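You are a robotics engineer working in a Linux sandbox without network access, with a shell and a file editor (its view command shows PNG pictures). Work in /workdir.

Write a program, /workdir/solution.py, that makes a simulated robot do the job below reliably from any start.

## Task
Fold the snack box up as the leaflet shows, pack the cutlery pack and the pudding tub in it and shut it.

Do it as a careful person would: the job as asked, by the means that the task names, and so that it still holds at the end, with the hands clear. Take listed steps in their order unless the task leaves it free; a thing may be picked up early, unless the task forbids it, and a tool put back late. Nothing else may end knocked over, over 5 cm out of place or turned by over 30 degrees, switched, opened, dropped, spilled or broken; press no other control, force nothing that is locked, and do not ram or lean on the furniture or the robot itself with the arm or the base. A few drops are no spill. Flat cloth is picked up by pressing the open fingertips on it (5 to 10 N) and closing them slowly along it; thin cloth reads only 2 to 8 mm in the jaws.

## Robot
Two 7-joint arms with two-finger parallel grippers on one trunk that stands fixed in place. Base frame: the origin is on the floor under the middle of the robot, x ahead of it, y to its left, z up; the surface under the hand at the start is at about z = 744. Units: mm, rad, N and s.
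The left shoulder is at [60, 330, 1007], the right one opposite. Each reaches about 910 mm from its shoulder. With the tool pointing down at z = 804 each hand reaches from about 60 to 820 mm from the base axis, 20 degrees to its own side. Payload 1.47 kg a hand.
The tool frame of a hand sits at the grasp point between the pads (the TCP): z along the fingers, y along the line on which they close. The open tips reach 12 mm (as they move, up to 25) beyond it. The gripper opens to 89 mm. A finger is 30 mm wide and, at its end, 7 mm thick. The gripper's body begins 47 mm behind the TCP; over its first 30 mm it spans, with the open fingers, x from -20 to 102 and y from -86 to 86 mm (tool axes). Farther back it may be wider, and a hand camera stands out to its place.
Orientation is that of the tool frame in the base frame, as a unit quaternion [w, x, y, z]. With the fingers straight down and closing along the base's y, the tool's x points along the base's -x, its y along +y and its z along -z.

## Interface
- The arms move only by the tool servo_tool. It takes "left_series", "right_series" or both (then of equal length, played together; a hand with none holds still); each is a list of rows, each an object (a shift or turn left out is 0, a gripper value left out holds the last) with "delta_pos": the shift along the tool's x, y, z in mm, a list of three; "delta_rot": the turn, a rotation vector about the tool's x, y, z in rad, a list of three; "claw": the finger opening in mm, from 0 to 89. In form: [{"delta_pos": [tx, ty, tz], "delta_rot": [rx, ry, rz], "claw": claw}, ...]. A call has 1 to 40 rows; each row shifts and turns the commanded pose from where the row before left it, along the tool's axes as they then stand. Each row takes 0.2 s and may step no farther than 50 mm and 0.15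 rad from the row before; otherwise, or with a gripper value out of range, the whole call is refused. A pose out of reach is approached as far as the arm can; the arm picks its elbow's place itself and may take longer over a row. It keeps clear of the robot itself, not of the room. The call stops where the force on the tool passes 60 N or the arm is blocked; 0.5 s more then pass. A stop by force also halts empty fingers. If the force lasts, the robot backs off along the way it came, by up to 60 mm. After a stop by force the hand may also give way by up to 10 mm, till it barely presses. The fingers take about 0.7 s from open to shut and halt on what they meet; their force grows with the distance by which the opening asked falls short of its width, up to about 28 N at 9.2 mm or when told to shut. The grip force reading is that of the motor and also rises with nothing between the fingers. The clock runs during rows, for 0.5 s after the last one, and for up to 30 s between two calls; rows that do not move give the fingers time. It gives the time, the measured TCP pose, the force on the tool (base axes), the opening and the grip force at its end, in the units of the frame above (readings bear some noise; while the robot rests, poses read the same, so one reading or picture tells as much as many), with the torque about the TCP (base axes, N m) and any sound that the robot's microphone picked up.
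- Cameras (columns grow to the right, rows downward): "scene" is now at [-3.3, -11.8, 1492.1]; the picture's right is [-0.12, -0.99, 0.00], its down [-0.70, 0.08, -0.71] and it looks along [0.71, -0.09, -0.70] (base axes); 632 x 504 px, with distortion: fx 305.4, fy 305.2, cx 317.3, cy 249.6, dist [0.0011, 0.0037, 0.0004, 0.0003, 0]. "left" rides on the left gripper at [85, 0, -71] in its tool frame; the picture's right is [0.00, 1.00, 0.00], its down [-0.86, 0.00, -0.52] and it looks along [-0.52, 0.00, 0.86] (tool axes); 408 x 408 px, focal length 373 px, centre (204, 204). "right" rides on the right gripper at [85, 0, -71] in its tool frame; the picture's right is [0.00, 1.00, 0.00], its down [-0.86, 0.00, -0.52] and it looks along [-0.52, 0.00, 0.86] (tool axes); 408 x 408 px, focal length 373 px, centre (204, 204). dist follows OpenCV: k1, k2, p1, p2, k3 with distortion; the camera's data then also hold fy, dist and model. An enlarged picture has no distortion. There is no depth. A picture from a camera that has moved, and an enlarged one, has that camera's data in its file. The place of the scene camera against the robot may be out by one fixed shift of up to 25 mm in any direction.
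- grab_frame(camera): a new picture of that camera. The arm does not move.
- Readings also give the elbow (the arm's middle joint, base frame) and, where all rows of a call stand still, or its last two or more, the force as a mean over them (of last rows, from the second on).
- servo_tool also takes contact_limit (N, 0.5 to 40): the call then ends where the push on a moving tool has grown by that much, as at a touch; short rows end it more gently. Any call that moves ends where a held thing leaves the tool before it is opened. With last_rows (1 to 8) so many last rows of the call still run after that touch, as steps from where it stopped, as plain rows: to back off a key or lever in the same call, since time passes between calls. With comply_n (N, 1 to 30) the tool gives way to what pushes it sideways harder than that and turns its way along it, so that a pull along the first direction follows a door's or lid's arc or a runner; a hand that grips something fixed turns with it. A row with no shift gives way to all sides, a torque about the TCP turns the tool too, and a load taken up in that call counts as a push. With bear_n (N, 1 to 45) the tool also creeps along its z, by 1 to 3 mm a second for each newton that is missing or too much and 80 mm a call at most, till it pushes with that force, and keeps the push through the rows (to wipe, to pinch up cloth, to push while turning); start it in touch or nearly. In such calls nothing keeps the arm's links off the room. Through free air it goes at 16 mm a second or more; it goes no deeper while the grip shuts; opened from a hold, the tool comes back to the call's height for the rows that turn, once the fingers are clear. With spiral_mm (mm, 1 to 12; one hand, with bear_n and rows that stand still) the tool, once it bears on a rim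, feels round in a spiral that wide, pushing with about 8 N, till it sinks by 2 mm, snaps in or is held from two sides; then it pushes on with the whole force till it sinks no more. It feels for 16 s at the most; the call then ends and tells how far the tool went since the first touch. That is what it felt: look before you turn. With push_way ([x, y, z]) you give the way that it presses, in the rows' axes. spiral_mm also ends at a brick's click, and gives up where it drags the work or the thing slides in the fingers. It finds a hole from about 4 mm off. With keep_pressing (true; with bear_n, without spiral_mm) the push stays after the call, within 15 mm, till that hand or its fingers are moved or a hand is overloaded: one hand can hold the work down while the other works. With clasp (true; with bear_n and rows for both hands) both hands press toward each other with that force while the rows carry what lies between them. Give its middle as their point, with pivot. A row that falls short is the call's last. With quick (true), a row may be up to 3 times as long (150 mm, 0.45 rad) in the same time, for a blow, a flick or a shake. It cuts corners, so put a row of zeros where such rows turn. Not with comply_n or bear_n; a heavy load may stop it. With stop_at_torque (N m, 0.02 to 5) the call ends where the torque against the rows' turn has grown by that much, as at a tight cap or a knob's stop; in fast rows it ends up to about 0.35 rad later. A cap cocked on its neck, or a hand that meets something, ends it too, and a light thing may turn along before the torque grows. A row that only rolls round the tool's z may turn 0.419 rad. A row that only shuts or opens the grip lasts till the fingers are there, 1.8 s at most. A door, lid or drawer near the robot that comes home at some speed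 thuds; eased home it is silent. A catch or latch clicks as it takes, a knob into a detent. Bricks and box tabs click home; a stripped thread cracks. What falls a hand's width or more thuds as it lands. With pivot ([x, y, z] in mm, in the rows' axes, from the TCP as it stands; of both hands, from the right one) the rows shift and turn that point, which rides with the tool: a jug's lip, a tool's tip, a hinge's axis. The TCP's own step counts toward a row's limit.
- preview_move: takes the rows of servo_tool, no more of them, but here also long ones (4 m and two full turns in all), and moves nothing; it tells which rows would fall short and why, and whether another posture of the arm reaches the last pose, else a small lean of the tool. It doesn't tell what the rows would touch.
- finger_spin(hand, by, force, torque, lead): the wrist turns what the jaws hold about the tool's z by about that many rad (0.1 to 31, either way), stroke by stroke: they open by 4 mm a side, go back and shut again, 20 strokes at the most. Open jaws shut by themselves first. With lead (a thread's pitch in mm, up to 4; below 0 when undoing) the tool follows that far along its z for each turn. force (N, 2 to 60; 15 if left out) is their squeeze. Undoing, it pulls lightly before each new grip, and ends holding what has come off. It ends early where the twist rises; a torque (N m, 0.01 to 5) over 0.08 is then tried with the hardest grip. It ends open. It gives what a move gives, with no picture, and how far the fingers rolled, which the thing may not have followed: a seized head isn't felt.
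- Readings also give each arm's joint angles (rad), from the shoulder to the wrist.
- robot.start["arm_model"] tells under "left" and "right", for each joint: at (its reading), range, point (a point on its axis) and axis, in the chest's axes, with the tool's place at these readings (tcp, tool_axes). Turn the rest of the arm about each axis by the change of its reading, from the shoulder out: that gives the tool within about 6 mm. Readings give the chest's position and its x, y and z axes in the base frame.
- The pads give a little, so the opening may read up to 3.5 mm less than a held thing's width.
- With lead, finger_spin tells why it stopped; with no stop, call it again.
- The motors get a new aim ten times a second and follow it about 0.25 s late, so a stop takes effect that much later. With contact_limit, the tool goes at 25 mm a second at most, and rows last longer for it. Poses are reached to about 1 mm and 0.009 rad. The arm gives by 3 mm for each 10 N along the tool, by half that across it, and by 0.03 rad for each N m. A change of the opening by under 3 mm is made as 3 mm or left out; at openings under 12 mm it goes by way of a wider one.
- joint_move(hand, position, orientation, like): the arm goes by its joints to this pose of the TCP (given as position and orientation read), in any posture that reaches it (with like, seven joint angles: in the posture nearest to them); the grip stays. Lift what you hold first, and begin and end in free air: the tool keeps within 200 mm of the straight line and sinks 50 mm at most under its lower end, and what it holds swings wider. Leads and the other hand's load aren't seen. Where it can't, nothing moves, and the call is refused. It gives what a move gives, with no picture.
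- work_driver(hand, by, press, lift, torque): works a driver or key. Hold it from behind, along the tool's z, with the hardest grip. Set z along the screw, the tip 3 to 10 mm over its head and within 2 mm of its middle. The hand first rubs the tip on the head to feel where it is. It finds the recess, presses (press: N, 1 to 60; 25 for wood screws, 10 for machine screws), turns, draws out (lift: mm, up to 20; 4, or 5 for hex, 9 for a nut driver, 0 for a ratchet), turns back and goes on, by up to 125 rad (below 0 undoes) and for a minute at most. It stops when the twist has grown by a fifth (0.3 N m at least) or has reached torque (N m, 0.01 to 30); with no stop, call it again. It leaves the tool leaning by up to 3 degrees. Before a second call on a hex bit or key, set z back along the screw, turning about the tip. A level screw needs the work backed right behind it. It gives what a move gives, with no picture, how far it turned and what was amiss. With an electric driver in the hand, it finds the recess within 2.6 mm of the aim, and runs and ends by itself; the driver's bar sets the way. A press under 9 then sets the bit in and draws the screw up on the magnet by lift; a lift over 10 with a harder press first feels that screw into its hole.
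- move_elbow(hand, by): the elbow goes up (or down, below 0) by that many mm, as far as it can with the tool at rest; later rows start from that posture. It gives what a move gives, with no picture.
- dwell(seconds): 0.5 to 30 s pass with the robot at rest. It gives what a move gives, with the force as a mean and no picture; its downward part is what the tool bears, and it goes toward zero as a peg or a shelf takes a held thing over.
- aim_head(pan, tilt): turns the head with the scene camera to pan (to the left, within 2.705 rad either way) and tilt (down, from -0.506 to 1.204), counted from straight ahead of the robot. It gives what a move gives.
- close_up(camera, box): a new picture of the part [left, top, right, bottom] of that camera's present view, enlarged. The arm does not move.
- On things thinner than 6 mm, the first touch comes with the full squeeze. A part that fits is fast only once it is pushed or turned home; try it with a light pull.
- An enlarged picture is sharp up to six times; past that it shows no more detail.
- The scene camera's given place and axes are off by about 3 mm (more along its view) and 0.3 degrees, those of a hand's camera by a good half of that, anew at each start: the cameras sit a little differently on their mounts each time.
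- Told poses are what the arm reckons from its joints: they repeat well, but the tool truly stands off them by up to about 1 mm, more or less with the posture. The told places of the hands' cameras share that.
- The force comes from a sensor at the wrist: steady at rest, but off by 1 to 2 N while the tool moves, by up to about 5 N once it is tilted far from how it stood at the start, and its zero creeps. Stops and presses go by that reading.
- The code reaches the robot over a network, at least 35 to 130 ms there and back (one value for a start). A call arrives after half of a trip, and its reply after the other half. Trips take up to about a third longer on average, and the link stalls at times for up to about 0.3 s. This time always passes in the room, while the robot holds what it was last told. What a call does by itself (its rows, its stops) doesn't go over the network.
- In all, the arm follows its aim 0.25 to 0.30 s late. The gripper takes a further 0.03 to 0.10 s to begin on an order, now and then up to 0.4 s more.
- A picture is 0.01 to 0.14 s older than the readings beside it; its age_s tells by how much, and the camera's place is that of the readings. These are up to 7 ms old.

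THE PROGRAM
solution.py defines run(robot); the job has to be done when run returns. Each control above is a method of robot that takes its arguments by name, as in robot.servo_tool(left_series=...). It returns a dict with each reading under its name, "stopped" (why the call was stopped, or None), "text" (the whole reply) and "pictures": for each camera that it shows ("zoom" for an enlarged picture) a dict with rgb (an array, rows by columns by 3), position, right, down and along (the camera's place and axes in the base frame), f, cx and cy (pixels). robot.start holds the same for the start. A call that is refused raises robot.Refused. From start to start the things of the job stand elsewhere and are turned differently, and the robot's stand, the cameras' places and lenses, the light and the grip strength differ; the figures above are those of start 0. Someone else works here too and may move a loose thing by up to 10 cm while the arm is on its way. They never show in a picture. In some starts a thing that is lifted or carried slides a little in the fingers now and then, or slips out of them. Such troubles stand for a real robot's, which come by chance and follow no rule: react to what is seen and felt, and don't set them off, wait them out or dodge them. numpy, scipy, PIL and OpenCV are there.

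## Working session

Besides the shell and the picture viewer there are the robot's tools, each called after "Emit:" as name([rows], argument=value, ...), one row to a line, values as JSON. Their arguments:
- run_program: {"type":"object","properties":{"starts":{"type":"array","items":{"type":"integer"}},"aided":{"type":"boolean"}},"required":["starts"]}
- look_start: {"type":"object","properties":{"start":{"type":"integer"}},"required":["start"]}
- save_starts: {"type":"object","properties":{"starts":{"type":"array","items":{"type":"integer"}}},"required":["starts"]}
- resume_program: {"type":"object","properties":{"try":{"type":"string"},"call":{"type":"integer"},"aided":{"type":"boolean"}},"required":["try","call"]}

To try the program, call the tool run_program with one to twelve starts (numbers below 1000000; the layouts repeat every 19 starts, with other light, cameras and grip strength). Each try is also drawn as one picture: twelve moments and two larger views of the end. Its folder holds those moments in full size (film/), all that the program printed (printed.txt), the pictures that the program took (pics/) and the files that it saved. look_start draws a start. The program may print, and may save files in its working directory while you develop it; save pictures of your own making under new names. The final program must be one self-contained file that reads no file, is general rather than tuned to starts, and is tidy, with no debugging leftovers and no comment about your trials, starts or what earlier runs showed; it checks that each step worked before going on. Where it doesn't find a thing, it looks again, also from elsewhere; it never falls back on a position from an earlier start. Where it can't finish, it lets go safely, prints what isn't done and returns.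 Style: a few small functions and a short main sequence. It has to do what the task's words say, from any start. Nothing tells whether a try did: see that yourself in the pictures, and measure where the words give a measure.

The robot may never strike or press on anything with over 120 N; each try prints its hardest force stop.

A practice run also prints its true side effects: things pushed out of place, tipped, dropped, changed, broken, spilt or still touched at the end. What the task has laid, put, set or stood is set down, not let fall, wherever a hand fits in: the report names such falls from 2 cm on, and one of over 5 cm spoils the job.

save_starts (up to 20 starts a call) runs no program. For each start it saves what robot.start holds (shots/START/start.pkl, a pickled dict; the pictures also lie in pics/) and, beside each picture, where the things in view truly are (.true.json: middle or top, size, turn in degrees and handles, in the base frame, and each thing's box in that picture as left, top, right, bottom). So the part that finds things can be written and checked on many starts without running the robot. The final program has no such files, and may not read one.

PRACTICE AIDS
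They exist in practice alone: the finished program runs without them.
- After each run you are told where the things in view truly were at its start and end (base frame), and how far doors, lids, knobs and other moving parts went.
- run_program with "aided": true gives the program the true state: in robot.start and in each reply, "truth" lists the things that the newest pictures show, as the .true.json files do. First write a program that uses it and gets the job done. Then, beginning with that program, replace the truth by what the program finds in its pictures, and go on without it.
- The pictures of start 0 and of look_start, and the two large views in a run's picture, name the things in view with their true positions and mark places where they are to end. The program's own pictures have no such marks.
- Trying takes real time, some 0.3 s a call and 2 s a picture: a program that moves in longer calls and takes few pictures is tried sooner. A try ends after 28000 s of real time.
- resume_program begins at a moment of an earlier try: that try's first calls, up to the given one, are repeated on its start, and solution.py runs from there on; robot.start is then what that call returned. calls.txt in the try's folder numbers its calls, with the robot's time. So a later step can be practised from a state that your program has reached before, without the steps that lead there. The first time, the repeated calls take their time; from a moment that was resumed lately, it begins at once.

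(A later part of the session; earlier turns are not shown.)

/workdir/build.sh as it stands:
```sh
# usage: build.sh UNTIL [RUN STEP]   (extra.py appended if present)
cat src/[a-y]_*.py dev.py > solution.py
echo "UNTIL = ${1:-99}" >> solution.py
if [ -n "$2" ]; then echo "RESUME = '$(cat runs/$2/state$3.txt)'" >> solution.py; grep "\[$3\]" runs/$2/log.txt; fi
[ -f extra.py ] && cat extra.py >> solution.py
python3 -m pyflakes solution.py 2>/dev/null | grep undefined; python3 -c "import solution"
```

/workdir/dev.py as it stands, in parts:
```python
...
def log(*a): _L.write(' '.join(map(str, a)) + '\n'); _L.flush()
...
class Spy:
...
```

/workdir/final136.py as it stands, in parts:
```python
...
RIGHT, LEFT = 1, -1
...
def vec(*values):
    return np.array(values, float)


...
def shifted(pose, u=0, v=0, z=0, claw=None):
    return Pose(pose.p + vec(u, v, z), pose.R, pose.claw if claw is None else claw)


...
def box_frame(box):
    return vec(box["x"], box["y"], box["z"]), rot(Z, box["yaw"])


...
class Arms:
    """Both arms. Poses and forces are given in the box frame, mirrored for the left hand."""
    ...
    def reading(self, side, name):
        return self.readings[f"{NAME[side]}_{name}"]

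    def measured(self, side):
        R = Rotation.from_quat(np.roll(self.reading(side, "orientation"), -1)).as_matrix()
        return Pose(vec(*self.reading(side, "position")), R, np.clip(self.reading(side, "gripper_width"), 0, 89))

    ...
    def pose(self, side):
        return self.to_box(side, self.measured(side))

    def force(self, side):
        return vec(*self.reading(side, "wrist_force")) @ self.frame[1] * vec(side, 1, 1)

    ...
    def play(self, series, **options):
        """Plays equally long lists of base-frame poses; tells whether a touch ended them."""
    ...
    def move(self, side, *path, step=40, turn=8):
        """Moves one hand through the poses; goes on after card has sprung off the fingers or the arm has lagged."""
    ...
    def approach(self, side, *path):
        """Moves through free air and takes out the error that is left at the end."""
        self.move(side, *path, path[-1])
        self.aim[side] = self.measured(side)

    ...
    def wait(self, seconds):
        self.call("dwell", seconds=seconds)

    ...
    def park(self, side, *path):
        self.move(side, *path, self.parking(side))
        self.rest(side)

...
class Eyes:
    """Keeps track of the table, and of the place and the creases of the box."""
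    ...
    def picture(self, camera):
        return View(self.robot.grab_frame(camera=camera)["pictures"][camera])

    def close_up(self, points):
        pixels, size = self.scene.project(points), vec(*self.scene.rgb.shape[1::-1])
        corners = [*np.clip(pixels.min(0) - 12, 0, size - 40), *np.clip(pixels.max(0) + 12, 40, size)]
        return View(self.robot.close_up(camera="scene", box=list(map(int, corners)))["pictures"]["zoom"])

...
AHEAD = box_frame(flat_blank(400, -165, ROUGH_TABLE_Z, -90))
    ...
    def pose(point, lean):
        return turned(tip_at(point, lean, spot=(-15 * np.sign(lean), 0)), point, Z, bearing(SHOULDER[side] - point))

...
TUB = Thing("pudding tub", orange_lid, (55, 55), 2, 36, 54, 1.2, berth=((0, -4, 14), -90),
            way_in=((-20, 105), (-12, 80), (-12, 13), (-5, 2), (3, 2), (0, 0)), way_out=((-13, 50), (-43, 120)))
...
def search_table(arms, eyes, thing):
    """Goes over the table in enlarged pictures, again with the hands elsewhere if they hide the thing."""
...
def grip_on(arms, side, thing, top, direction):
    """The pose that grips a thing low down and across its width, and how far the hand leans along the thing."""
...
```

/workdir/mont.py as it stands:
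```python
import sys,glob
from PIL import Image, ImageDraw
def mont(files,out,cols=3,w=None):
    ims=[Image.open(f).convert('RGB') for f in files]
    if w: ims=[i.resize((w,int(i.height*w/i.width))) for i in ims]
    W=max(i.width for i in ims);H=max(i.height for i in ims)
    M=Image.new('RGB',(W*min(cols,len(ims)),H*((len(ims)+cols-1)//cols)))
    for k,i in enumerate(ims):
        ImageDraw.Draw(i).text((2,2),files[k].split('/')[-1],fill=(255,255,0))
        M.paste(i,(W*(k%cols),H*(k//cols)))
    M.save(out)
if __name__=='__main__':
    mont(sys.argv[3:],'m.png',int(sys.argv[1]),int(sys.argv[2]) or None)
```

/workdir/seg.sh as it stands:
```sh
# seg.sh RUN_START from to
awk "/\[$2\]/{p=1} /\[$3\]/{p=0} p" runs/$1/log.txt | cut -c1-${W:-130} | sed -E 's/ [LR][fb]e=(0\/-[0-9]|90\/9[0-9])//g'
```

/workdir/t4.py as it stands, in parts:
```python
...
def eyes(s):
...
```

```bash
cd /workdir && for s in 212 218 210; do ls runs/137_start$s/pics | grep png | tail -32 | tr '\n' ' '; echo; awk '{print $4}' runs/137_start$s/calls.txt | uniq -c | awk '{n+=$1; if(n>340 && n<480) printf "%s:%s×%s ", n, substr($2,1,5), $1}'; echo; done; grep -h -A2 'grip .*>' runs/13[23]_*/log.txt | grep -v '^--' | cut -c1-90 | tail -42
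```

```text
211_zoom.png 237_zoom.png 248_zoom.png 274_zoom.png 304_zoom.png 305_zoom.png 308_zoom.png 314_left.png 341_zoom.png 353_zoom.png 354_zoom.png 369_zoom.png 370_zoom.png 371_zoom.png 374_zoom.png 380_left.png 472_zoom.png 473_zoom.png 476_zoom.png 482_left.png 553_zoom.png 554_zoom.png 557_zoom.png 562_left.png 626_zoom.png 627_zoom.png 630_zoom.png 636_left.png 703_zoom.png 704_zoom.png 707_zoom.png 712_left.png 
348:servo×14 351:dwell×3 353:servo×2 356:dwell×3 357:servo×1 360:dwell×3 361:servo×1 364:dwell×3 365:servo×1 368:dwell×3 369:servo×1 372:dwell×3 373:servo×1 376:dwell×3 386:servo×10 389:dwell×3 390:servo×1 393:dwell×3 394:servo×1 397:dwell×3 398:servo×1 401:dwell×3 402:servo×1 405:dwell×3 406:servo×1 409:dwell×3 410:servo×1 413:dwell×3 417:servo×4 418:move_×1 419:servo×1 420:joint×1 421:move_×1 422:servo×1 423:joint×1 425:close×2 427:joint×2 428:close×1 429:joint×1 430:servo×1 431:joint×1 432:servo×1 433:grab_×1 463:servo×30 466:dwell×3 468:servo×2 471:dwell×3 472:servo×1 475:dwell×3 476:servo×1 479:dwell×3 
674_zoom.png 675_zoom.png 676_zoom.png 677_zoom.png 678_zoom.png 679_zoom.png 680_zoom.png 681_zoom.png 682_zoom.png 683_zoom.png 684_zoom.png 685_zoom.png 688_zoom.png 689_zoom.png 694_left.png 746_zoom.png 747_zoom.png 750_zoom.png 751_zoom.png 752_zoom.png 753_zoom.png 754_zoom.png 755_zoom.png 756_zoom.png 757_zoom.png 758_zoom.png 759_zoom.png 760_zoom.png 761_zoom.png 764_zoom.png 765_zoom.png 770_left.png 
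343:servo×5 344:joint×1 345:servo×1 346:joint×1 348:close×2 358:servo×10 359:joint×1 361:servo×2 362:joint×1 365:close×3 367:joint×2 379:close×12 381:joint×2 383:close×2 384:joint×1 385:servo×1 386:joint×1 387:servo×1 388:grab_×1 399:servo×11 402:dwell×3 404:servo×2 407:dwell×3 409:servo×2 412:dwell×3 413:servo×1 416:dwell×3 417:servo×1 420:dwell×3 431:servo×11 434:dwell×3 435:servo×1 438:dwell×3 439:servo×1 442:dwell×3 443:servo×1 446:dwell×3 447:servo×1 450:dwell×3 451:servo×1 454:dwell×3 458:servo×4 461:dwell×3 465:servo×4 466:move_×1 467:servo×1 468:joint×1 469:move_×1 470:servo×1 471:joint×1 473:close×2 475:joint×2 
155_zoom.png 173_zoom.png 184_zoom.png 211_zoom.png 237_zoom.png 248_zoom.png 256_zoom.png 282_zoom.png 312_zoom.png 313_zoom.png 316_zoom.png 321_left.png 347_zoom.png 360_zoom.png 361_zoom.png 376_zoom.png 377_zoom.png 378_zoom.png 382_zoom.png 387_left.png 400_zoom.png 401_zoom.png 404_zoom.png 409_left.png 446_zoom.png 458_zoom.png 459_zoom.png 476_zoom.png 490_zoom.png 504_zoom.png 505_zoom.png 548_right.png 
346:servo×6 347:move_×1 348:servo×1 349:joint×1 350:move_×1 351:servo×1 352:joint×1 354:close×2 356:joint×2 357:close×1 358:joint×1 359:servo×1 360:joint×1 361:servo×1 362:grab_×1 374:servo×12 377:dwell×3 379:servo×2 382:dwell×3 383:servo×1 386:dwell×3 387:servo×1 390:dwell×3 391:servo×1 394:dwell×3 396:servo×2 397:close×1 400:dwell×3 405:servo×5 406:joint×1 407:servo×1 408:joint×1 410:close×2 417:servo×7 418:dwell×1 421:servo×3 422:joint×1 424:servo×2 425:joint×1 426:close×1 431:servo×5 432:dwell×1 434:servo×2 435:joint×1 437:servo×2 438:joint×1 439:close×1 444:servo×5 445:dwell×1 447:servo×2 448:joint×1 450:servo×2 451:joint×1 453:close×2 464:servo×11 465:joint×1 479:servo×14 
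  grip 32.0>32.0 [0.8] Fz 0.50
  box 563 -250 -94.3 err 0.0 -0.1 0.2 z0.8 back=89/89
  squeeze 0.73 Fz 0.40 at [  8.   0. -23.]
  grip 54.8>55.1 [0.7 0.8 0.2 1.6] Fz 1.00
  box 564 -250 -94.3 err 0.5 -0.1 0.2 z0.8 back=89/89
  squeeze 1.60 Fz 0.20 at [ -0.   9. -15.]
  grip 31.4>31.6 [1.4] Fz 0.10
  box 528 -234 -98.9 err 0.8 -0.6 0.3 z0.1 back=89/89
  squeeze 1.40 Fz -0.20 at [  3.   1. -22.]
  grip 54.2>54.5 [1.4 0.4 0.5 1.4] Fz 0.10
  box 528 -233 -98.9 err 0.4 -0.6 0.1 z0.1 back=89/89
  squeeze 1.20 Fz -0.90 at [ -0.   7. -14.]
  grip 31.8>32.0 [0.6 1.5] Fz -0.10
  box 531 -219 -98.5 err -0.2 -1.1 0.2 z0.3 back=89/89
  squeeze 1.20 Fz -0.30 at [  2.   0. -22.]
  grip 55.2>55.2 [1.2 0.5 1.2] Fz 0.10
  box 530 -219 -98.5 err -0.5 -0.8 -0.0 z0.3 back=89/89
  squeeze 1.23 Fz -0.90 at [  0.   7. -14.]
  grip 31.6>31.9 [1.5] Fz 0.50
  box 504 -172 -99.0 err -0.3 0.2 -0.0 z-0.5 back=89/89
  squeeze 1.67 Fz 0.10 at [  1.  -1. -21.]
  grip 50.4>50.8 [0.3 1.2 0.6 1.1 1.6] Fz 0.60
  box 504 -171 -98.9 err -0.6 0.2 0.1 z-0.5 back=89/89
  squeeze 1.37 Fz -0.10 at [  0.   9. -14.]
  grip 32.0>32.0 [0.3 0.7] Fz 0.00
  box 503 -176 -99.9 err -0.2 1.9 -0.7 z-0.7 back=89/89
  squeeze 0.30 Fz -0.40 at [  1.   0. -21.]
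  grip 54.4>54.7 [0.3 0.9 1.5] Fz 0.10
  box 503 -176 -99.7 err 0.2 1.6 -0.2 z-0.7 back=90/89
  squeeze 1.60 Fz -0.60 at [  1.   7. -14.]
  grip 32.6>32.8 [1.1] Fz 0.10
  box 394 -340 -90.5 err -0.2 -1.3 -0.3 z-0.6 back=89/89
  squeeze 1.27 Fz -0.30 at [  5.   0. -24.]
  grip 54.6>55.2 [1.3 0.7 0.6 0.1 1.5] Fz 0.80
  box 394 -341 -90.2 err -0.3 -1.8 -0.3 z-0.6 back=89/89
  squeeze 1.47 Fz -0.10 at [ -1.   7. -14.]
  grip 31.6>31.6 [1.6] Fz 0.30
  box 498 -204 -97.8 err -0.5 -1.0 0.2 z0.7 back=89/89
  squeeze 1.43 Fz 0.10 at [  0.  -0. -24.]
  grip 54.4>54.2 [1.4 1.2] Fz 0.60
  box 501 -206 -97.9 err 0.1 -1.0 0.2 z0.7 back=89/90
  squeeze 1.03 Fz -0.30 at [  0.   7. -16.]
```

```bash
cd /workdir && sed -n 333,339p runs/137_start212/calls.txt; cat > extra.py <<'EOF'
def run(robot):
    global CUR
    spy = Spy(robot); a = Arms(spy, AHEAD); e = Eyes(spy, a); CUR = a, e
    def tub():
        e.picture('left'); T = spy.T.get('pudding tub'); p = a.measured(LEFT); h = p.R[:, 0] * (1, 1, 0); h /= np.linalg.norm(h)
        return T and (np.round((T['centre'] - p.p) @ np.array([h, p.R[:, 1], Z]).T, 1), T['yaw'])
    log(tub(), spy.T.get('pudding tub'))
    for i, claw in enumerate(54 + np.arange(3, -4, -0.2)):
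        a.play({LEFT: [shifted(a.aim[LEFT], claw=o) for o in (claw + 4, claw)]})
        f = [a.reading(LEFT, 'grasp_force')]; w = [a.reading(LEFT, 'gripper_width')]
        if f[0] > 0.2:
            for _ in range(3): a.wait(0.5); f.append(a.reading(LEFT, 'grasp_force')); w.append(a.reading(LEFT, 'gripper_width'))
        log('%.1f' % claw, w, f, a.reading(LEFT, 'wrist_force'), tub() if i % 3 == 0 else '')
EOF
sh build.sh
```

```text
333 754.8 s servo_tool
334 754.9 s grab_frame
335 756.6 s servo_tool
336 759.5 s servo_tool
337 761.5 s servo_tool
338 763.3 s servo_tool
339 764.5 s servo_tool
```

Emit:
resume_program(try="137_start212", call=336, aided=true)

```text
start 212: the program ran to its end; ended at 851 s after 84 calls; force stops 0; side effects: snack pudding broken; snack pudding is still touched; picture: runs/138_start212/film.png
truly, at the start (base frame, mm): snack box middle [547.0, -224.0, 734.0], turned -104.0 degrees; cutlery pack middle [583.0, 107.0, 750.0], turned -34.0 degrees; snack box inside top [551.0, -225.0, 735.0], turned -104.0 degrees; pudding tub middle [720.0, 110.0, 759.0], turned -122.0 degrees; snack box right front ear middle [432.0, -324.0, 734.0], turned to -0.0 degrees (shut 90.0, open 0.0); snack box right outer wall middle [516.0, -352.0, 734.0], turned to -0.0 degrees (shut 90.0, open 0.0); snack box right wall top middle [508.0, -385.0, 734.0], turned to -0.0 degrees (shut 90.0, open 0.0); snack box front wall middle [461.0, -203.0, 734.0], turned to 0.0 degrees (shut 90.0, open 0.0); snack box right inner wall middle [500.0, -416.0, 734.0], turned to 0.0 degrees (shut 90.0, open 0.0); white kitchen board middle [634.0, 123.0, 737.0], turned -122.0 degrees; snack box left front ear middle [492.0, -82.0, 734.0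], turned to -0.0 degrees (shut 90.0, open 0.0); snack box left inner wall middle [595.0, -32.0, 734.0], turned to 0.0 degrees (shut 90.0, open 0.0); snack box left wall top middle [587.0, -64.0, 734.0], turned to 0.0 degrees (shut 90.0, open 0.0); snack box right back ear middle [603.0, -366.0, 734.0], turned to 0.0 degrees (shut 90.0, open 0.0); snack box left outer wall middle [579.0, -96.0, 734.0], turned to -0.0 degrees (shut 90.0, open 0.0); snack box back wall middle [634.0, -245.0, 734.0], turned to -0.0 degrees (shut 90.0, open 0.0)
truly, at the end (base frame, mm): snack box middle [502.0, -205.0, 734.0], turned -99.0 degrees; cutlery pack middle [538.0, -208.0, 744.0], turned -96.0 degrees; snack box inside top [506.0, -206.0, 735.0], turned -99.0 degrees; pudding tub middle [721.0, 109.0, 759.0], turned -121.0 degrees; white kitchen board middle [634.0, 123.0, 737.0], turned -122.0 degrees; snack box left lid wing middle [579.0, -100.0, 855.0], turned to 0.6 degrees (shut 90.0, open 0.0); snack box left wall top middle [518.0, -108.0, 797.0], turned to 89.0 degrees (shut 90.0, open 0.0); snack box back wall middle [560.0, -215.0, 766.0], turned to 89.5 degrees (shut 90.0, open 0.0); snack box lid middle [561.0, -215.0, 854.0], turned to -0.3 degrees (shut 90.0, open 0.0); cream fork middle [638.0, 100.0, 386.0], turned -6.0 degrees; snack box tuck flap middle [563.0, -215.0, 939.0], turned to -0.3 degrees (shut 90.0, open 0.0); cream spoon middle [625.0, 46.0, 386.0], turned -9.0 degrees; snack box front wall middle [444.0, -196.0, 765.0], turned to 89.7 degrees (shut 90.0, open 0.0); cream fork middle [619.0, -8.0, 386.0], turned -11.0 degrees; cream spoon middle [611.0, -63.0, 386.0], turned -5.0 degrees; snack box right lid wing middle [543.0, -329.0, 855.0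], turned to 0.6 degrees (shut 90.0, open 0.0)
truly, parts that move: snack box right front ear turns from 90 (shut) to 0 (open) degrees: -0 at the start, -12.3 to 156.9 on the way, 89.5 at the end; snack box right outer wall turns from 90 (shut) to 0 (open) degrees: -0 at the start, -0 to 90.6 on the way, 89.6 at the end; snack box right wall top turns from 90 (shut) to 0 (open) degrees: -0 at the start, -0 to 103.5 on the way, 88.9 at the end; snack box front wall turns from 90 (shut) to 0 (open) degrees: 0 at the start, 0 to 144 on the way, 89.7 at the end; snack box right inner wall turns from 90 (shut) to 0 (open) degrees: 0 at the start, 0 to 106.5 on the way, 90.4 at the end; snack box left front ear turns from 90 (shut) to 0 (open) degrees: -0 at the start, -12.3 to 165.7 on the way, 89.5 at the end; snack box left inner wall turns from 90 (shut) to 0 (open) degrees: 0 at the start, -0.3 to 106.8 on the way, 91.1 at the end; snack box left wall top turns from 90 (shut) to 0 (open) degrees: 0 at the start, -1 to 103 on the way, 89 at the end
```

```bash
cd /workdir; cat runs/138_start212/log.txt | cut -c1-200; P=runs/138_start212/pics; ls $P | grep png | tr '\n' ' '
```

```text
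(array([  6.6,   0.7, -14.1]), -122.0) {'name': 'pudding tub', 'centre': [720.0, 110.0, 759.0], 'size': [56.0, 56.0, 36.0], 'yaw': -122.0, 'tilt': 0, 'foot_top_z': [741.0, 777.0]}
57.0 [56.8] [0.0] [0.4, 0.4, -1.7] (array([  6.7,   0.8, -14.3]), -122.0)
56.8 [56.4] [0.0] [0.4, 0.3, -1.7] 
56.6 [56.8] [0.1] [0.6, 0.1, -1.7] 
56.4 [56.4] [0.1] [0.5, 0.1, -1.8] (array([  6.7,   0.8, -14.3]), -122.0)
56.2 [56.4] [0.0] [0.4, 0.1, -1.6] 
56.0 [56.4] [0.0] [0.3, 0.1, -1.6] 
55.8 [55.1] [0.2] [0.4, 0.1, -1.6] (array([  6.7,   0.8, -14.3]), -122.0)
55.6 [55.4] [0.0] [0.7, 0.2, -1.6] 
55.4 [55.1] [0.1] [0.6, 0.4, -1.6] 
55.2 [55.1] [0.0] [0.5, 0.2, -1.6] (array([  6.8,   0.7, -14.3]), -122.0)
55.0 [55.1] [0.1] [0.5, 0.2, -1.4] 
54.8 [55.1] [0.1] [0.3, 0.3, -1.5] 
54.6 [54.5, 54.5, 54.5, 54.5] [0.5, 0.7, 0.0, 0.4] [0.6, 0.3, -1.4] (array([  6.7,   0.6, -14.3]), -122.0)
54.4 [54.5, 54.5, 54.8, 54.5] [0.5, 0.2, 0.2, 0.1] [0.4, 0.3, -1.7] 
54.2 [54.5, 54.5, 54.5, 54.5] [0.5, 1.0, 0.8, 0.7] [0.6, 0.3, -1.2] 
54.0 [54.5] [0.0] [0.0, 0.5, -1.3] (array([  7. ,   0.7, -14.2]), -122.0)
53.8 [54.1, 54.1, 54.1, 54.1] [0.9, 1.2, 1.2, 0.7] [0.4, 0.2, -2.1] 
53.6 [54.1, 54.1, 54.1, 54.1] [0.9, 1.2, 0.7, 0.7] [0.1, 0.0, -1.5] 
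53.4 [53.5, 53.5, 53.5, 53.5] [1.4, 1.3, 0.9, 1.1] [0.3, 0.3, -1.2] (array([  6.8,   0.6, -14.2]), -122.0)
  stop#46 run+8 stopped in row 2 (left hand): the held thing left the tool; the commanded pose is now the 
  heard#46 run+8 crack [0, -2]
53.2 [53.1] [0.1] [0.4, 0.4, -1.6] 
53.0 [52.8] [0.0] [0.3, 0.7, -1.7] 
52.8 [52.8] [0.0] [0.2, 0.4, -1.6] (array([  6.6,   0.6, -14. ]), -121.0)
52.6 [52.8, 52.8, 52.8, 52.8] [0.3, 0.0, 0.1, 0.1] [0.3, 0.8, -1.4] 
52.4 [52.8] [0.1] [0.3, 0.5, -1.7] 
52.2 [51.5, 51.5, 51.5, 51.5] [0.3, 0.1, 0.1, 0.0] [0.3, 0.4, -1.6] (array([  6.7,   0.5, -14. ]), -121.0)
52.0 [51.5] [0.1] [0.4, 0.6, -1.6] 
51.8 [51.5] [0.1] [0.4, 0.5, -1.6] 
51.6 [52.1] [0.0] [0.3, 0.7, -1.7] (array([  6.7,   0.5, -14. ]), -121.0)
51.4 [51.2] [0.1] [0.2, 0.7, -1.7] 
51.2 [51.2] [0.1] [0.3, 0.7, -1.6] 
51.0 [51.2, 51.2, 51.2, 51.2] [0.3, 0.5, 0.4, 0.0] [0.4, 0.3, -1.7] (array([  6.6,   0.5, -14. ]), -121.0)
50.8 [51.2] [0.1] [0.4, 0.4, -1.7] 
50.6 [50.5, 50.8, 50.8, 50.8] [0.8, 0.6, 1.1, 1.0] [0.2, 0.6, -1.1] 
50.4 [50.5, 50.5, 50.5, 50.5] [1.3, 0.3, 0.5, 0.3] [0.1, 0.5, -1.8] (array([  6.7,   0.5, -14. ]), -121.0)
50.2 [50.8, 50.8, 50.8, 50.8] [0.8, 0.6, 0.4, 0.8] [0.3, 0.5, -1.6] 
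387_left.png 389_left.png 394_left.png 398_left.png 402_left.png 409_left.png 419_left.png 433_left.png 437_left.png 447_left.png 451_left.png 458_left.png 469_left.png 
```

```bash
cd /workdir && grep -l crack runs/*/log.txt runs/*/printed.txt | tr '\n' ' '; echo; grep -h -B6 -A1 crack $(grep -l crack runs/0*/log.txt runs/1[012]*/log.txt runs/0*/printed.txt) | cut -c1-170 | head -60; sh seg.sh 133_start98 14 15 | cut -c1-150; grep 'grip 5[0-9.]*>' runs/*/log.txt | sed 's/runs.//;s/.log.txt:  grip//;s/Fz.*//;s/_start/_/' | tr '\n' ';'
```

```text
runs/118_start63/log.txt runs/119_start39/log.txt runs/119_start52/log.txt runs/119_start63/log.txt runs/120_start15/log.txt runs/120_start39/log.txt runs/120_start52/log.txt runs/120_start63/log.txt runs/121_start15/log.txt runs/121_start39/log.txt runs/121_start42/log.txt runs/121_start52/log.txt runs/138_start212/log.txt 
#268 t=596 [11] lock the left wall
  heard#289 press_tabs_home+2 CC [1, 4]
  box 511 -187 -99.6 err 0.8 0.4 -0.2 z-0.6 back=89
#297 t=644 [12] pack the cutlery pack
  in box None [-386. -111.   16.] 27
  stop#324 pick_up+14 stopped in row 1 (left hand): the held thing left the tool; the commanded pose is now the 
  heard#324 pick_up+14 crack [1, 0]
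!! the cutlery pack is not in the jaws.
--
#0 t=0 [0] find the blank
#5 t=8 [1] find the table's height
#17 t=36 [2] g
  stop#36 griptest+12 stopped in row 1 (left hand): the held thing left the tool; the commanded pose is now the 
  heard#36 griptest+12 crack [0, 0]
cutlery pack | 31.5: 31.9/0.4N 31.9 up45 | 30.5: 30.5/0.0N CRACK 30.5 up0 | 29.5: 29.3/0.0N 29.3 up0 | 28.5: 28.3/0.0N 28.3 up0 | 27.5: 27.1/0.1N 27.1 up0 | 26.0: 26.4/0.
--
#0 t=0 [0] find the blank
#5 t=9 [1] find the table's height
#17 t=39 [2] g
cutlery pack | 31.5: 31.9/0.6N 31.9 up45 | 30.5: 31.3/9.6N 31.6 up45 | 29.5: 31.6/6.9N 31.6 up46 | 28.5: 31.3/9.7N 31.3 up46 | 27.5: 31.3/13.6N 31.3 up45 | 26.0: 31.3/14.
  heard#139 griptest+12 crack [0, 1]
  stop#140 griptest+14 stopped in row 1 (left hand): the held thing left the tool; the commanded pose is now the 
--
#0 t=0 [0] find the blank
#5 t=8 [1] find the table's height
#17 t=38 [2] g
  stop#51 griptest+14 stopped in row 3 (left hand): the held thing left the tool; the commanded pose is now the 
  heard#51 griptest+14 crack [0, 0]
cutlery pack | 31.5: 32.0/0.4N 32.0 up45 | 30.5: 30.4/13.5N 32.0 up0 | 29.5: 30.1/0.0N 30.1 up0 | 28.5: 28.8/0.0N 28.8 up0 | 27.5: 28.2/0.0N 28.2 up0 | 26.0: 25.9/0.0N 25
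--
#0 t=0 [0] find the blank
#5 t=8 [1] find the table's height
#17 t=37 [2] g
  heard#70 griptest+12 crack [0, 0]
cutlery pack | 26.1: 28.3/6 28.3/7 u46 | 26: 28.3/6 28.3/5 u45 | 26: 28.3/6 28.3/5 u45 | 25: 27.1/6 CRACK 27.1/7 u44 | 25: 26.9/7 26.9/7 u45 | 24: 26.4/7 26.4/7 u45 | 24:
  heard#250 griptest+12 crack [0, 2]
pudding tub | 49.1: 52.1/10 52.1/10 u44 | 49: 52.1/10 52.1/10 u44 | 48: 51.1/11 51.1/11 u43 | 48: 51.1/11 51.1/11 u44 | 47: 50.4/12 50.4/11 u44 | 47: 50.4/10 50.4/10 u43 
--
#0 t=0 [0] find the blank
#5 t=8 [1] find the table's height
#17 t=35 [2] g
  heard#26 griptest+12 crack [0, 0]
  stop#27 griptest+14 stopped in row 2 (left hand): the held thing left the tool; the commanded pose is now the 
cutlery pack | 26.1: 26.4/12 CRACK 25.7/0 u0 | 26: 25.7/0 25.7/0 u0 | 26: 25.7/0 25.7/0 u0 | 25: 24.7/0 24.7/0 u0 | 25: 24.7/0 24.7/0 u0 | 24: 23.5/0 23.5/0 u0 | 24: 23.5
  heard#224 griptest+12 crack [0, 2]
pudding tub | 49.1: 52.8/12 52.8/11 u45 | 49: 52.3/12 52.3/12 u45 | 48: 52.1/14 52.1/14 u44 | 48: 52.1/15 52.1/15 u45 | 47: 51.6/15 51.6/15 u44 | 47: 51.6/15 51.6/15 u44 
--
#0 t=0 [0] find the blank
#5 t=9 [1] find the table's height
#17 t=37 [2] g
  heard#106 griptest+12 crack [1, 1]
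cutlery pack | 26.1: 31.3/15 31.3/15 u45 | 26: 31.3/16 31.3/15 u46 | 26: 31.3/15 31.3/15 u45 | 25: 30.4/16 30.4/16 u45 | 25: 30.4/15 30.4/15 u45 | 24: 29.4/16 29.4/16 u45
  heard#189 griptest+12 crack [0, 4]
pudding tub | 49.1: 50.8/6 50.8/6 u44 | 49: 50.8/6 50.8/6 u44 | 48: 49.6/5 CRACK 49.6/4 u44 | 48: 49.3/6 49.3/5 u45 | 47: 48.4/5 48.4/5 u44 | 47: 48.4/6 48.4/6 u44 | 45: 
--
#0 t=0 [0] find the blank
#5 t=8 [1] find the table's height
#17 t=38 [2] g
  heard#40 griptest+12 crack [0, 0]
  stop#41 griptest+14 stopped in row 3 (left hand): the held thing left the tool; the commanded pose is now the 
#337 t=735 [14] pack the pudding tub
  in box None [-343.  173.   25.] -24
!! the pudding tub is not in the jaws.
  in box None [-366.   86.   25.] -24
  grip 54.4>54.2 [1.4 1.2] Fz 0.60
  box 501 -206 -97.9 err 0.1 -1.0 0.2 z0.7 back=89/90
  squeeze 1.03 Fz -0.30 at [  0.   7. -16.]
  box 499 -206 -97.2 err -0.2 -0.5 0.2 z0.7 back=89
  in box [-0. -8.] [-1. -5. 19.] -13
122_36 53.6>54.4 [0.5 0.3 0.6 1.  1.9] ;122_52 54.6>54.9 [0.8 0.5 0.7 1.3] ;122_63 55.0>55.0 [1.2 0.  1.5] ;122_67 53.8>53.9 [0.8 0.4 0.9 0.7 1.3] ;125_39 54.2>54.5 [1.2 0.3 0.4 1.7] ;125_78 54.0>54.0 [0.6 0.5 0.9 0.7 1.4] ;125_79 54.2>54.7 [1.9 0.4 0.1 1.6] ;125_80 54.6>54.7 [0.3 0.  1.1 0.2 1.4] ;125_81 54.0>54.9 [1.2 1.2 0.2 1.6] ;125_83 54.4>54.5 [1.2 0.9 1.5] ;125_84 53.8>54.4 [1.2 0.4 0.5 0.7 1.5] ;125_85 54.6>54.8 [0.9 0.5 0.8 1.5] ;125_87 54.6>55.0 [1.2 0.9 0.5 1.8] ;125_88 54.8>55.2 [0.3 0.6 0.7 0.2 1.5] ;127_81 54.4>54.9 [1.5 0.7 1.7] ;127_83 55.0>55.2 [0.5 1.3] ;127_88 54.4>54.8 [0.6 0.7 0.7 1.4] ;127_89 54.6>54.9 [1.3 1.3] ;127_93 54.0>54.5 [0.2 1.1 0.8 1.  1.7] ;132_105 54.6>55.3 [0.7 1.2 1.9] ;132_109 52.8>53.5 [0.2 0.3 1.  0.4 1.5] ;132_110 54.6>54.9 [1.8 0.5 0.1 1.5] ;132_111 54.8>55.1 [0.7 0.8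 0.2 1.6] ;132_113 54.2>54.5 [1.4 0.4 0.5 1.4] ;132_95 55.2>55.2 [1.2 0.5 1.2] ;132_96 50.4>50.8 [0.3 1.2 0.6 1.1 1.6] ;133_101 54.4>54.7 [0.3 0.9 1.5] ;133_106 54.6>55.2 [1.3 0.7 0.6 0.1 1.5] ;133_98 54.4>54.2 [1.4 1.2] ;
```

```bash
cd /workdir && P=runs/138_start212/pics; Q=runs/137_start212/pics; python3 mont.py 3 440 $P/387_left.png $P/433_left.png $P/437_left.png $P/469_left.png $Q/380_left.png $Q/712_left.png
```

```text
(no output)
```

View /workdir/m.png

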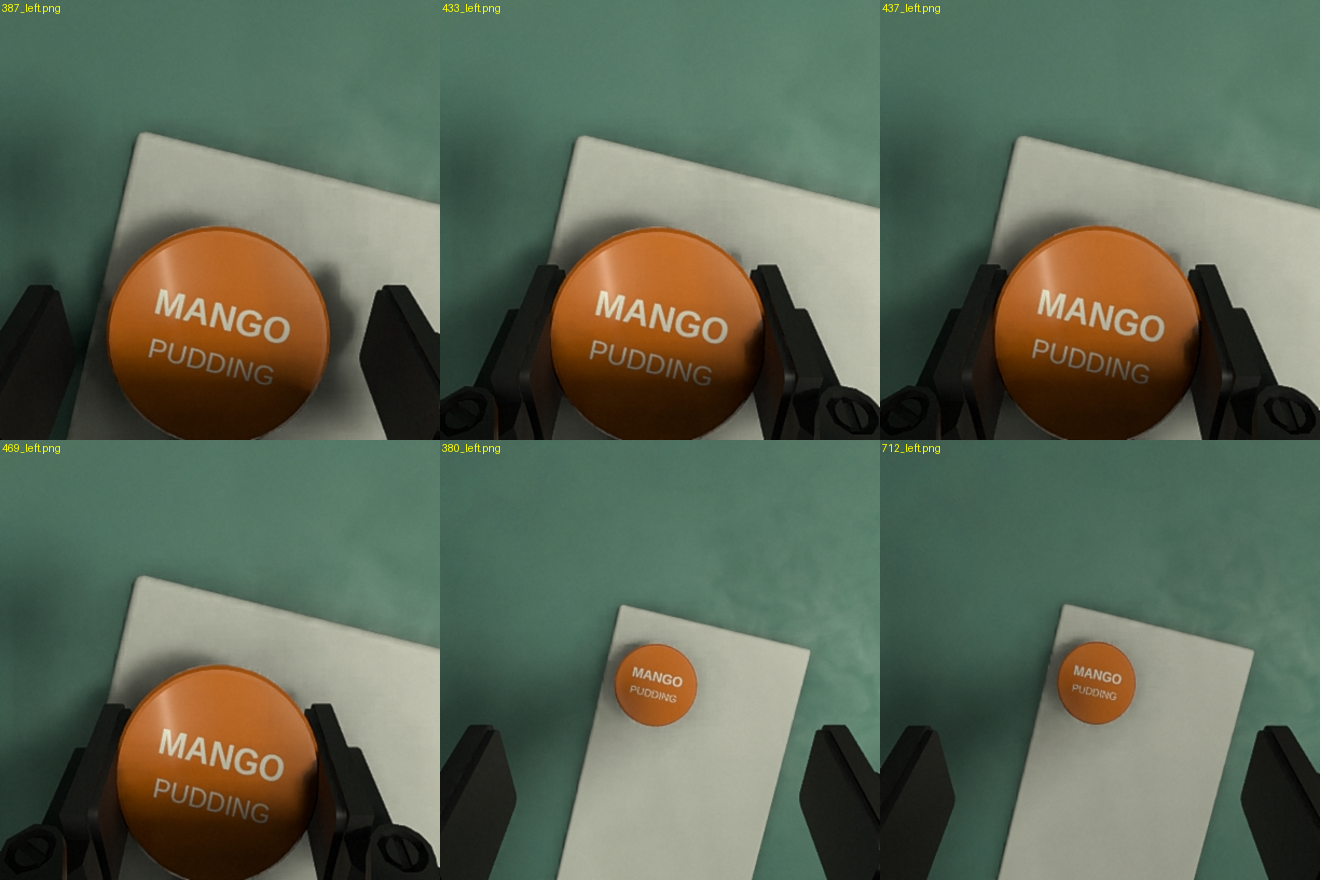

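```bash
cd /workdir && grep -H '^pudding tub\|^cutlery' runs/119_*/log.txt runs/121_*/log.txt | sed 's/runs.//;s/.log.txt//' | cut -c1-520; grep -n -A28 '^def griptest' runs/121_start15/solution.py
```

```text
119_start39:cutlery pack | 31.5: 31.9/0.4N 31.9 up45 | 30.5: 30.5/0.0N CRACK 30.5 up0 | 29.5: 29.3/0.0N 29.3 up0 | 28.5: 28.3/0.0N 28.3 up0 | 27.5: 27.1/0.1N 27.1 up0 | 26.0: 26.4/0.1N 26.4 up0 | 24.0: 25.7/6.1N 25.7 up46 empty 29.3/0.1N
119_start39:pudding tub | 54.5: 54.7/0.2N 54.7 up26 | 53.5: 54.0/1.3N 54.0 up44 | 52.5: 53.5/3.8N 53.5 up45 | 51.5: 53.3/4.7N 53.3 up45 | 50.5: 52.8/7.7N 52.8 up44 | 49.5: 52.3/9.2N 52.3 up44 | 47.0: 51.6/15.5N 51.6 up43 empty 52.1/0.0N
119_start42:cutlery pack | 31.5: 31.9/0.1N 31.9 up0 | 30.5: 30.9/0.0N 30.9 up0 | 29.5: 30.0/0.7N 30.0 up46 | 28.5: 29.6/4.0N 29.6 up45 | 27.5: 29.6/6.3N 29.6 up46 | 26.0: 29.2/11.2N 29.2 up45 | 24.0: 28.8/12.2N 28.8 up43 empty 29.2/0.0N
119_start42:pudding tub | 54.5: 54.8/0.3N 54.8 up0 | 53.5: 54.0/1.2N 54.0 up34 | 52.5: 53.1/1.9N 53.1 up45 | 51.5: 52.7/3.7N 52.7 up45 | 50.5: 52.5/5.4N 52.5 up28 | 49.5: 51.7/7.3N 51.7 up44 | 47.0: 49.6/8.9N 49.1 up44 empty 52.7/0.1N
119_start52:cutlery pack | 31.5: 31.9/0.6N 31.9 up45 | 30.5: 31.3/9.6N 31.6 up45 | 29.5: 31.6/6.9N 31.6 up46 | 28.5: 31.3/9.7N 31.3 up46 | 27.5: 31.3/13.6N 31.3 up45 | 26.0: 31.3/14.9N 31.3 up46 | 24.0: 29.4/15.1N 29.4 up46 empty 29.4/0.1N
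119_start52:pudding tub | 54.5: 55.2/0.6N 55.2 up45 | 53.5: 53.9/2.5N 53.9 up45 | 52.5: 52.4/0.0N CRACK 53.6 up0 | 51.5: 51.5/0.1N 51.5 up0 | 50.5: 50.5/0.0N 50.8 up23 | 49.5: 49.9/0.1N 49.9 up44 | 47.0: 48.7/3.8N 48.7 up45 empty 52.4/0.0N
119_start63:cutlery pack | 31.5: 32.0/0.4N 32.0 up45 | 30.5: 30.4/13.5N 32.0 up0 | 29.5: 30.1/0.0N 30.1 up0 | 28.5: 28.8/0.0N 28.8 up0 | 27.5: 28.2/0.0N 28.2 up0 | 26.0: 25.9/0.0N 25.9 up0 | 24.0: 25.3/3.0N 25.3 up45 empty 28.8/0.0N
119_start63:pudding tub | 54.5: 55.0/1.4N 55.0 up45 | 53.5: 54.7/16.6N 55.0 up45 | 52.5: 54.7/6.3N 54.7 up45 | 51.5: 54.4/9.9N 54.4 up45 | 50.5: 54.4/13.9N 54.4 up45 | 49.5: 54.1/15.4N 54.1 up44 | 47.0: 53.8/26.2N 53.8 up45 empty 52.5/0.0N
1527:def griptest(arms, eyes):
1528-    arms.frame = box_frame({**eyes.box,'yaw':-95}); side=LEFT
1529-    for thing,needs in ((PACK,(.7,1.0,1.5,2.2)),(TUB,(1.2,1.6,2.0,2.6))):
1530-        for need in needs:
1531-            o=thing.name[:3]+' %g:'%need
1532-            if need==needs[0]:
1533-                found = search_table(arms, eyes, thing); arms.park(side)
1534-            else: arms.move(side,shifted(grip,z=100,claw=wide))
1535-            eyes.close_up(found[0]+60*vec(X,Y,-X,-Y)); T=arms.robot.T[thing.name]
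1536-            top=vec(*T['centre'][:2],found[0][2]); z0=T['centre'][2]
1537-            grip, pitch = grip_on(arms, side, thing, top, T['yaw']); wide = thing.width + 32
1538-            arms.approach(side, shifted(grip, z=100, claw=wide),shifted(grip, z=45, claw=wide)); arms.move(side, shifted(grip, claw=wide),step=8)
1539-            ser=[]
1540-            for ask in np.arange(thing.width+(1.5 if thing is PACK else 3),thing.width-5,-.3):
1541-                arms.play({side:[arms.aim[side]._replace(claw=c) for c in (ask+4,ask)]})
1542-                f=arms.reading(side,'grasp_force'); s=' %.1f>%.1f/%.1f'%(ask,arms.pose(side).claw,f)
1543-                if arms.readings.get('heard'): s+=' CRACK'
1544-                if f>need:
1545-                    arms.wait(.6); f=arms.reading(side,'grasp_force'); s+=',%.1f'%f
1546-                ser.append(s)
1547-                if f>need: break
1548-            o+=''.join(ser[-5:])
1549-            arms.move(side,shifted(grip,z=45,claw=ask),step=15); arms.move(side,shifted(grip,z=45,v=50,claw=ask),shifted(grip,z=45,claw=ask),step=25); arms.wait(8); eyes.picture('left'); T=arms.robot.T.get(thing.name)
1550-            o+=' | %.1f/%.1f u%s'%(arms.pose(side).claw,arms.reading(side,'grasp_force'),T and round(T['centre'][2]-z0))
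1551-            arms.move(side,shifted(grip,z=.5,claw=ask),step=10); arms.grip(side,wide); log(o)
1552-        arms.move(side,shifted(grip,z=150,claw=wide))
1553-STEPS=STEPS[:2]+(('g',griptest),)
```

```bash
cd /workdir && for d in runs/121_*; do echo $d; grep '^pud\|^cut' $d/log.txt | cut -c1-200; done; grep -h 'grip 3[0-9.]*>\|grip 2[0-9.]*>' runs/*/log.txt | sed 's/  grip//;s/Fz.*//' | tr '\n' ';'; grep -l 'slipped' runs/1[23]*/log.txt runs/13*/printed.txt
```

```text
runs/121_start15
cut 0.7: 32.3>31.9/0.1 32.0>31.9/0.1 31.7>31.7/0.8,0.7 31.4>31.9/0.9,0.4 31.1>31.7/2.1,1.6 | 31.7/1.3 u44
cut 1: 32.6>32.4/0.0 32.3>32.4/0.1 32.0>31.9/0.9 31.7>31.9/0.6 31.4>31.7/1.4,1.5 | 31.7/1.4 u45
cut 1.5: 32.3>32.4/0.0 32.0>32.4/0.0 31.7>31.9/0.5 31.4>31.7/1.3 31.1>31.7/2.1,2.3 | 31.7/2.3 u45
cut 2.2: 28.4>28.1/0.0 28.1>28.1/0.2 27.8>28.1/1.2 27.5>28.1/1.2 27.2>27.6/1.2 | 27.6/0.6 u45
pud 1.2: 55.2>55.7/0.1 54.9>54.7/0.1 54.6>54.7/0.2 54.3>54.7/0.3 54.0>54.5/1.7,1.4 | 54.5/1.0 u44
pud 1.6: 54.9>54.7/0.2 54.6>54.7/0.2 54.3>54.5/0.9 54.0>54.5/1.5 53.7>54.0/2.0,1.7 | 54.0/2.0 u44
pud 2: 53.7>54.5/1.2 53.4>54.0/1.8 53.1>54.0/2.7,1.8 52.8>54.0/1.9 52.5>53.5/2.4,2.8 | 53.5/2.0 u45
pud 2.6: 50.4>51.6/2.6 50.1>48.7/21.4,0.0 49.8>49.7/0.0 49.5>49.7/0.0 49.2>49.7/0.1 | 49.7/0.1 u0
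runs/121_start39
cut 0.7: 33.2>33.1/0.1 32.9>32.4/0.0 32.6>32.4/0.0 32.3>32.4/0.1 32.0>31.9/1.1,1.1 | 31.9/0.6 u45
cut 1: 32.6>32.9/0.0 32.3>31.9/0.9 32.0>31.9/0.1 31.7>31.9/0.1 31.4>31.7/1.8,1.5 | 31.7/1.4 u45
cut 1.5: 28.4>28.1/0.1 28.1>27.6/0.0 27.8>27.6/0.0 27.5>27.6/0.0 27.2>26.9/0.0 | 26.9/0.0 u0
cut 2.2: 28.4>28.3/0.0 28.1>28.3/0.0 27.8>27.6/0.1 27.5>27.6/0.0 27.2>27.6/0.1 | 27.6/0.1 u0
pud 1.2: 54.6>54.7/0.1 54.3>54.5/1.2 54.0>54.5/0.6 53.7>54.5/1.5,1.2 53.4>54.0/1.5,2.0 | 54.0/1.4 u44
pud 1.6: 54.3>54.5/1.4 54.0>54.5/0.6 53.7>54.5/0.9 53.4>54.0/2.0,1.4 53.1>54.0/2.4,2.2 | 54.0/2.8 u44
pud 2: 54.6>54.5/1.3 54.3>54.5/0.1 54.0>54.5/0.7 53.7>54.0/1.8 53.4>54.0/2.5,2.1 | 54.0/2.6 u44
pud 2.6: 53.7>54.0/1.0 53.4>54.0/2.3 53.1>54.0/2.3 52.8>54.0/2.2 52.5>53.5/3.6,3.2 | 53.5/3.2 u44
runs/121_start42
cut 0.7: 32.3>31.9/0.2 32.0>31.9/0.5 31.7>31.9/0.2 31.4>31.9/0.8,0.5 31.1>31.5/1.6,1.4 | 31.5/1.6 u46
cut 1: 32.6>32.3/0.0 32.3>32.3/0.0 32.0>31.9/1.4,0.7 31.7>31.9/0.0 31.4>31.5/1.4,1.6 | 31.5/1.7 u45
cut 1.5: 32.3>31.9/0.5 32.0>31.9/0.1 31.7>31.9/0.0 31.4>31.5/0.8 31.1>31.5/2.4,2.5 | 31.5/2.2 u45
cut 2.2: 28.4>28.8/0.0 28.1>28.3/1.6 27.8>28.3/1.7 27.5>28.3/1.9 27.2>28.3/2.8,2.6 | 28.3/3.1 u43
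pud 1.2: 55.2>54.8/0.4 54.9>55.2/0.1 54.6>54.8/0.8 54.3>54.8/0.2 54.0>54.4/1.3,1.6 | 54.4/0.8 u44
pud 1.6: 54.6>54.8/1.0 54.3>54.4/0.4 54.0>54.4/0.5 53.7>54.0/1.4 53.4>54.0/2.1,1.7 | 53.5/1.3 u43
pud 2: 50.4>51.2/0.5 50.1>50.8/1.2 49.8>50.4/1.9 49.5>50.4/1.9 49.2>50.4/2.2,2.3 | 49.1/0.0 u-8
pud 2.6: 50.4>51.2/1.5 50.1>51.2/2.6 49.8>49.6/0.4 CRACK 49.5>50.0/0.1 49.2>49.6/0.4 | 49.6/0.0 u0
runs/121_start52
cut 0.7: 28.4>28.5/0.0 28.1>28.5/0.0 27.8>27.3/0.0 27.5>27.3/0.0 27.2>27.3/0.1 | 27.3/0.1 u0
cut 1: 32.6>32.5/0.1 32.3>32.5/0.0 32.0>31.9/1.0 31.7>32.5/0.1 31.4>31.9/1.7,1.9 | 31.9/1.4 u45
cut 1.5: 32.3>31.9/0.8 32.0>31.9/0.0 31.7>31.9/0.0 31.4>31.9/1.5 31.1>31.6/1.9,2.3 | 31.6/2.8 u45
cut 2.2: 32.0>31.9/0.5 31.7>31.9/0.5 31.4>31.6/2.3,1.4 31.1>31.6/2.3,1.9 30.8>31.6/2.4,2.7 | 31.6/1.9 u46
pud 1.2: 55.5>55.2/0.8 55.2>55.5/0.6 54.9>54.9/0.5 54.6>55.2/0.9 54.3>54.9/1.3,1.5 | 54.9/0.9 u45
pud 1.6: 55.5>55.5/0.1 55.2>55.2/0.6 54.9>55.2/0.3 54.6>54.9/1.4 54.3>54.2/2.4,1.9 | 54.2/1.0 u44
pud 2: 54.9>55.5/0.2 54.6>54.9/0.4 54.3>54.2/1.4 54.0>54.2/2.1,1.7 53.7>54.2/2.2,2.2 | 54.2/1.9 u45
pud 2.6: 50.4>50.5/0.6 50.1>50.5/0.2 49.8>49.9/1.0 49.5>49.9/1.0 49.2>49.6/1.5 | 49.6/1.1 u44
runs/121_start63
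cut 0.7: 32.9>32.6/0.0 32.6>32.0/0.0 32.3>32.0/0.0 32.0>32.0/0.1 31.7>31.7/1.1,1.3 | 31.7/1.1 u43
cut 1: 32.6>32.6/0.0 32.3>32.0/0.0 32.0>32.0/0.1 31.7>32.0/0.1 31.4>31.7/1.4,1.2 | 31.7/1.1 u45
cut 1.5: 32.0>32.0/0.2 31.7>32.0/0.0 31.4>31.7/0.9 31.1>31.7/1.3 30.8>31.7/2.1,2.2 | 31.7/2.1 u44
cut 2.2: 31.7>31.7/0.5 31.4>32.0/0.1 31.1>31.7/1.8 30.8>31.7/2.6,2.2 30.5>31.7/2.4,3.2 | 31.7/2.6 u45
pud 1.2: 55.8>56.0/0.0 55.5>55.7/1.2 55.2>55.7/0.3 54.9>55.0/1.1 54.6>55.0/1.4,2.5 | 55.0/2.1 u45
pud 1.6: 55.8>55.7/0.2 55.5>55.7/0.0 55.2>55.7/0.0 54.9>55.0/1.4 54.6>55.0/2.2,1.8 | 55.0/2.0 u45
pud 2: 55.8>56.3/0.0 55.5>55.7/0.5 55.2>55.7/0.6 54.9>55.0/1.7 54.6>55.0/2.6,2.4 | 55.0/2.2 u44
pud 2.6: 55.5>55.7/0.1 55.2>55.0/1.7 54.9>55.7/0.6 54.6>55.0/2.2 54.3>54.7/14.4,2.8 | 55.0/2.4 u45
runs/121_start67
cut 0.7: 32.6>32.9/0.0 32.3>31.8/0.0 32.0>31.8/0.1 31.7>31.8/0.1 31.4>31.5/1.5,1.7 | 31.5/1.6 u45
cut 1: 32.6>32.5/0.0 32.3>32.5/0.1 32.0>31.8/0.9 31.7>31.8/0.2 31.4>31.5/1.4,2.0 | 31.5/1.8 u45
cut 1.5: 32.3>32.5/0.1 32.0>31.8/0.5 31.7>31.8/0.9 31.4>31.8/1.2 31.1>31.5/1.8,2.7 | 31.5/2.5 u44
cut 2.2: 32.3>32.9/0.1 32.0>31.8/0.9 31.7>31.8/0.1 31.4>31.5/1.6 31.1>31.5/2.6,2.6 | 31.5/2.3 u44
pud 1.2: 55.2>55.6/0.0 54.9>54.9/0.0 54.6>55.3/0.4 54.3>54.2/0.6 54.0>54.2/1.5,1.4 | 54.2/1.5 u45
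pud 1.6: 54.3>54.9/0.5 54.0>54.2/1.4 53.7>53.9/2.1,1.0 53.4>54.2/2.8,1.3 53.1>53.5/1.7,2.3 | 53.5/1.5 u45
pud 2: 51.6>52.5/0.9 51.3>51.4/0.6 51.0>51.1/1.6 50.7>51.1/1.9 50.4>50.8/2.2,2.5 | 50.8/1.3 u44
pud 2.6: 50.4>50.8/2.0 50.1>50.8/2.5 49.8>50.8/2.6 49.5>50.8/2.4 49.2>50.8/3.0,2.0 | 50.8/2.7 u45
 34.0>34.4 [0.8] ; 34.0>34.4 [0.1 0.1 1.4] ; 31.8>31.9 [1.] ; 31.6>31.7 [0.9] ; 31.8>31.5 [0.9] ; 32.0>31.9 [0.9] ; 31.4>31.9 [0.4 1.8] ; 31.4>31.5 [0.5 0.2 0.3 1.9] ; 31.6>32.1 [0.4 1.5] ; 31.6>31.9 [0.6 0.9] ; 33.2>33.2 [1.2] ; 31.4>31.6 [1.5] ; 31.6>31.6 [0.1 1.1] ; 32.8>33.1 [1.6] ; 31.6>31.6 [0.6 0.5 1.3] ; 31.6>31.9 [1.3] ; 32.2>32.0 [0.3 0.8] ; 31.8>31.9 [0.9] ; 31.4>31.6 [0.5 1.7] ; 34.0>34.3 [0.3 1.5] ; 32.0>32.0 [0.8] ; 31.6>31.9 [0.5 0.7] ; 31.6>31.9 [1.6] ; 32.0>32.0 [0.8] ; 31.4>31.6 [1.4] ; 31.8>32.0 [0.6 1.5] ; 31.6>31.9 [1.5] ; 32.0>32.0 [0.3 0.7] ; 32.6>32.8 [1.1] ; 31.6>31.6 [1.6] ;runs/122_start36/log.txt
```

```bash
cd /workdir && cat > extra.py <<'EOF'
def griptest(arms, eyes):
    arms.frame = box_frame({**eyes.box,'yaw':-95}); side=LEFT; thing=TUB
    found = search_table(arms, eyes, thing); arms.park(side)
    eyes.close_up(found[0]+60*vec(X,Y,-X,-Y)); T=arms.robot.T[thing.name]
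    top=vec(*T['centre'][:2],found[0][2]); z0=T['centre'][2]
    grip, pitch = grip_on(arms, side, thing, top, T['yaw']); wide = thing.width + 32
    arms.approach(side, shifted(grip, z=100, claw=wide),shifted(grip, z=45, claw=wide)); arms.move(side, shifted(grip, claw=wide),step=8)
    o=''; held=0
    for ask in np.arange(56.4,52.3,-.2):
        arms.play({side:[arms.aim[side]._replace(claw=c) for c in (ask+4,ask)]})
        c=' CRACK' if arms.readings.get('heard') else ''
        f=squeeze(arms,side); w=arms.pose(side).claw
        arms.move(side,shifted(grip,z=15,claw=ask),shifted(grip,z=15,v=25,claw=ask),shifted(grip,z=15,claw=ask),step=25); arms.wait(10); fz=arms.force(side)[2]; f2=arms.reading(side,'grasp_force')
        eyes.picture('left'); T=arms.robot.T.get(thing.name); up=round(T['centre'][2]-z0)
        o+=' |%.1f>%.1f/%.1f u%d%s'%(ask,w,f,up,c)
        arms.move(side,shifted(grip,z=max(15-up,0) if up>2 else 0,claw=ask),step=5)
        if 2<up<14: arms.move(side,shifted(grip,z=15-up,claw=ask+5),shifted(grip,claw=ask+5),step=8)
        held+=up>12
        if held>2 and up<2: break
    log('R',o)
squeeze=_sq
STEPS=STEPS[:2]+(('g',griptest),)
EOF
sh build.sh
```

```text
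(no output)
```

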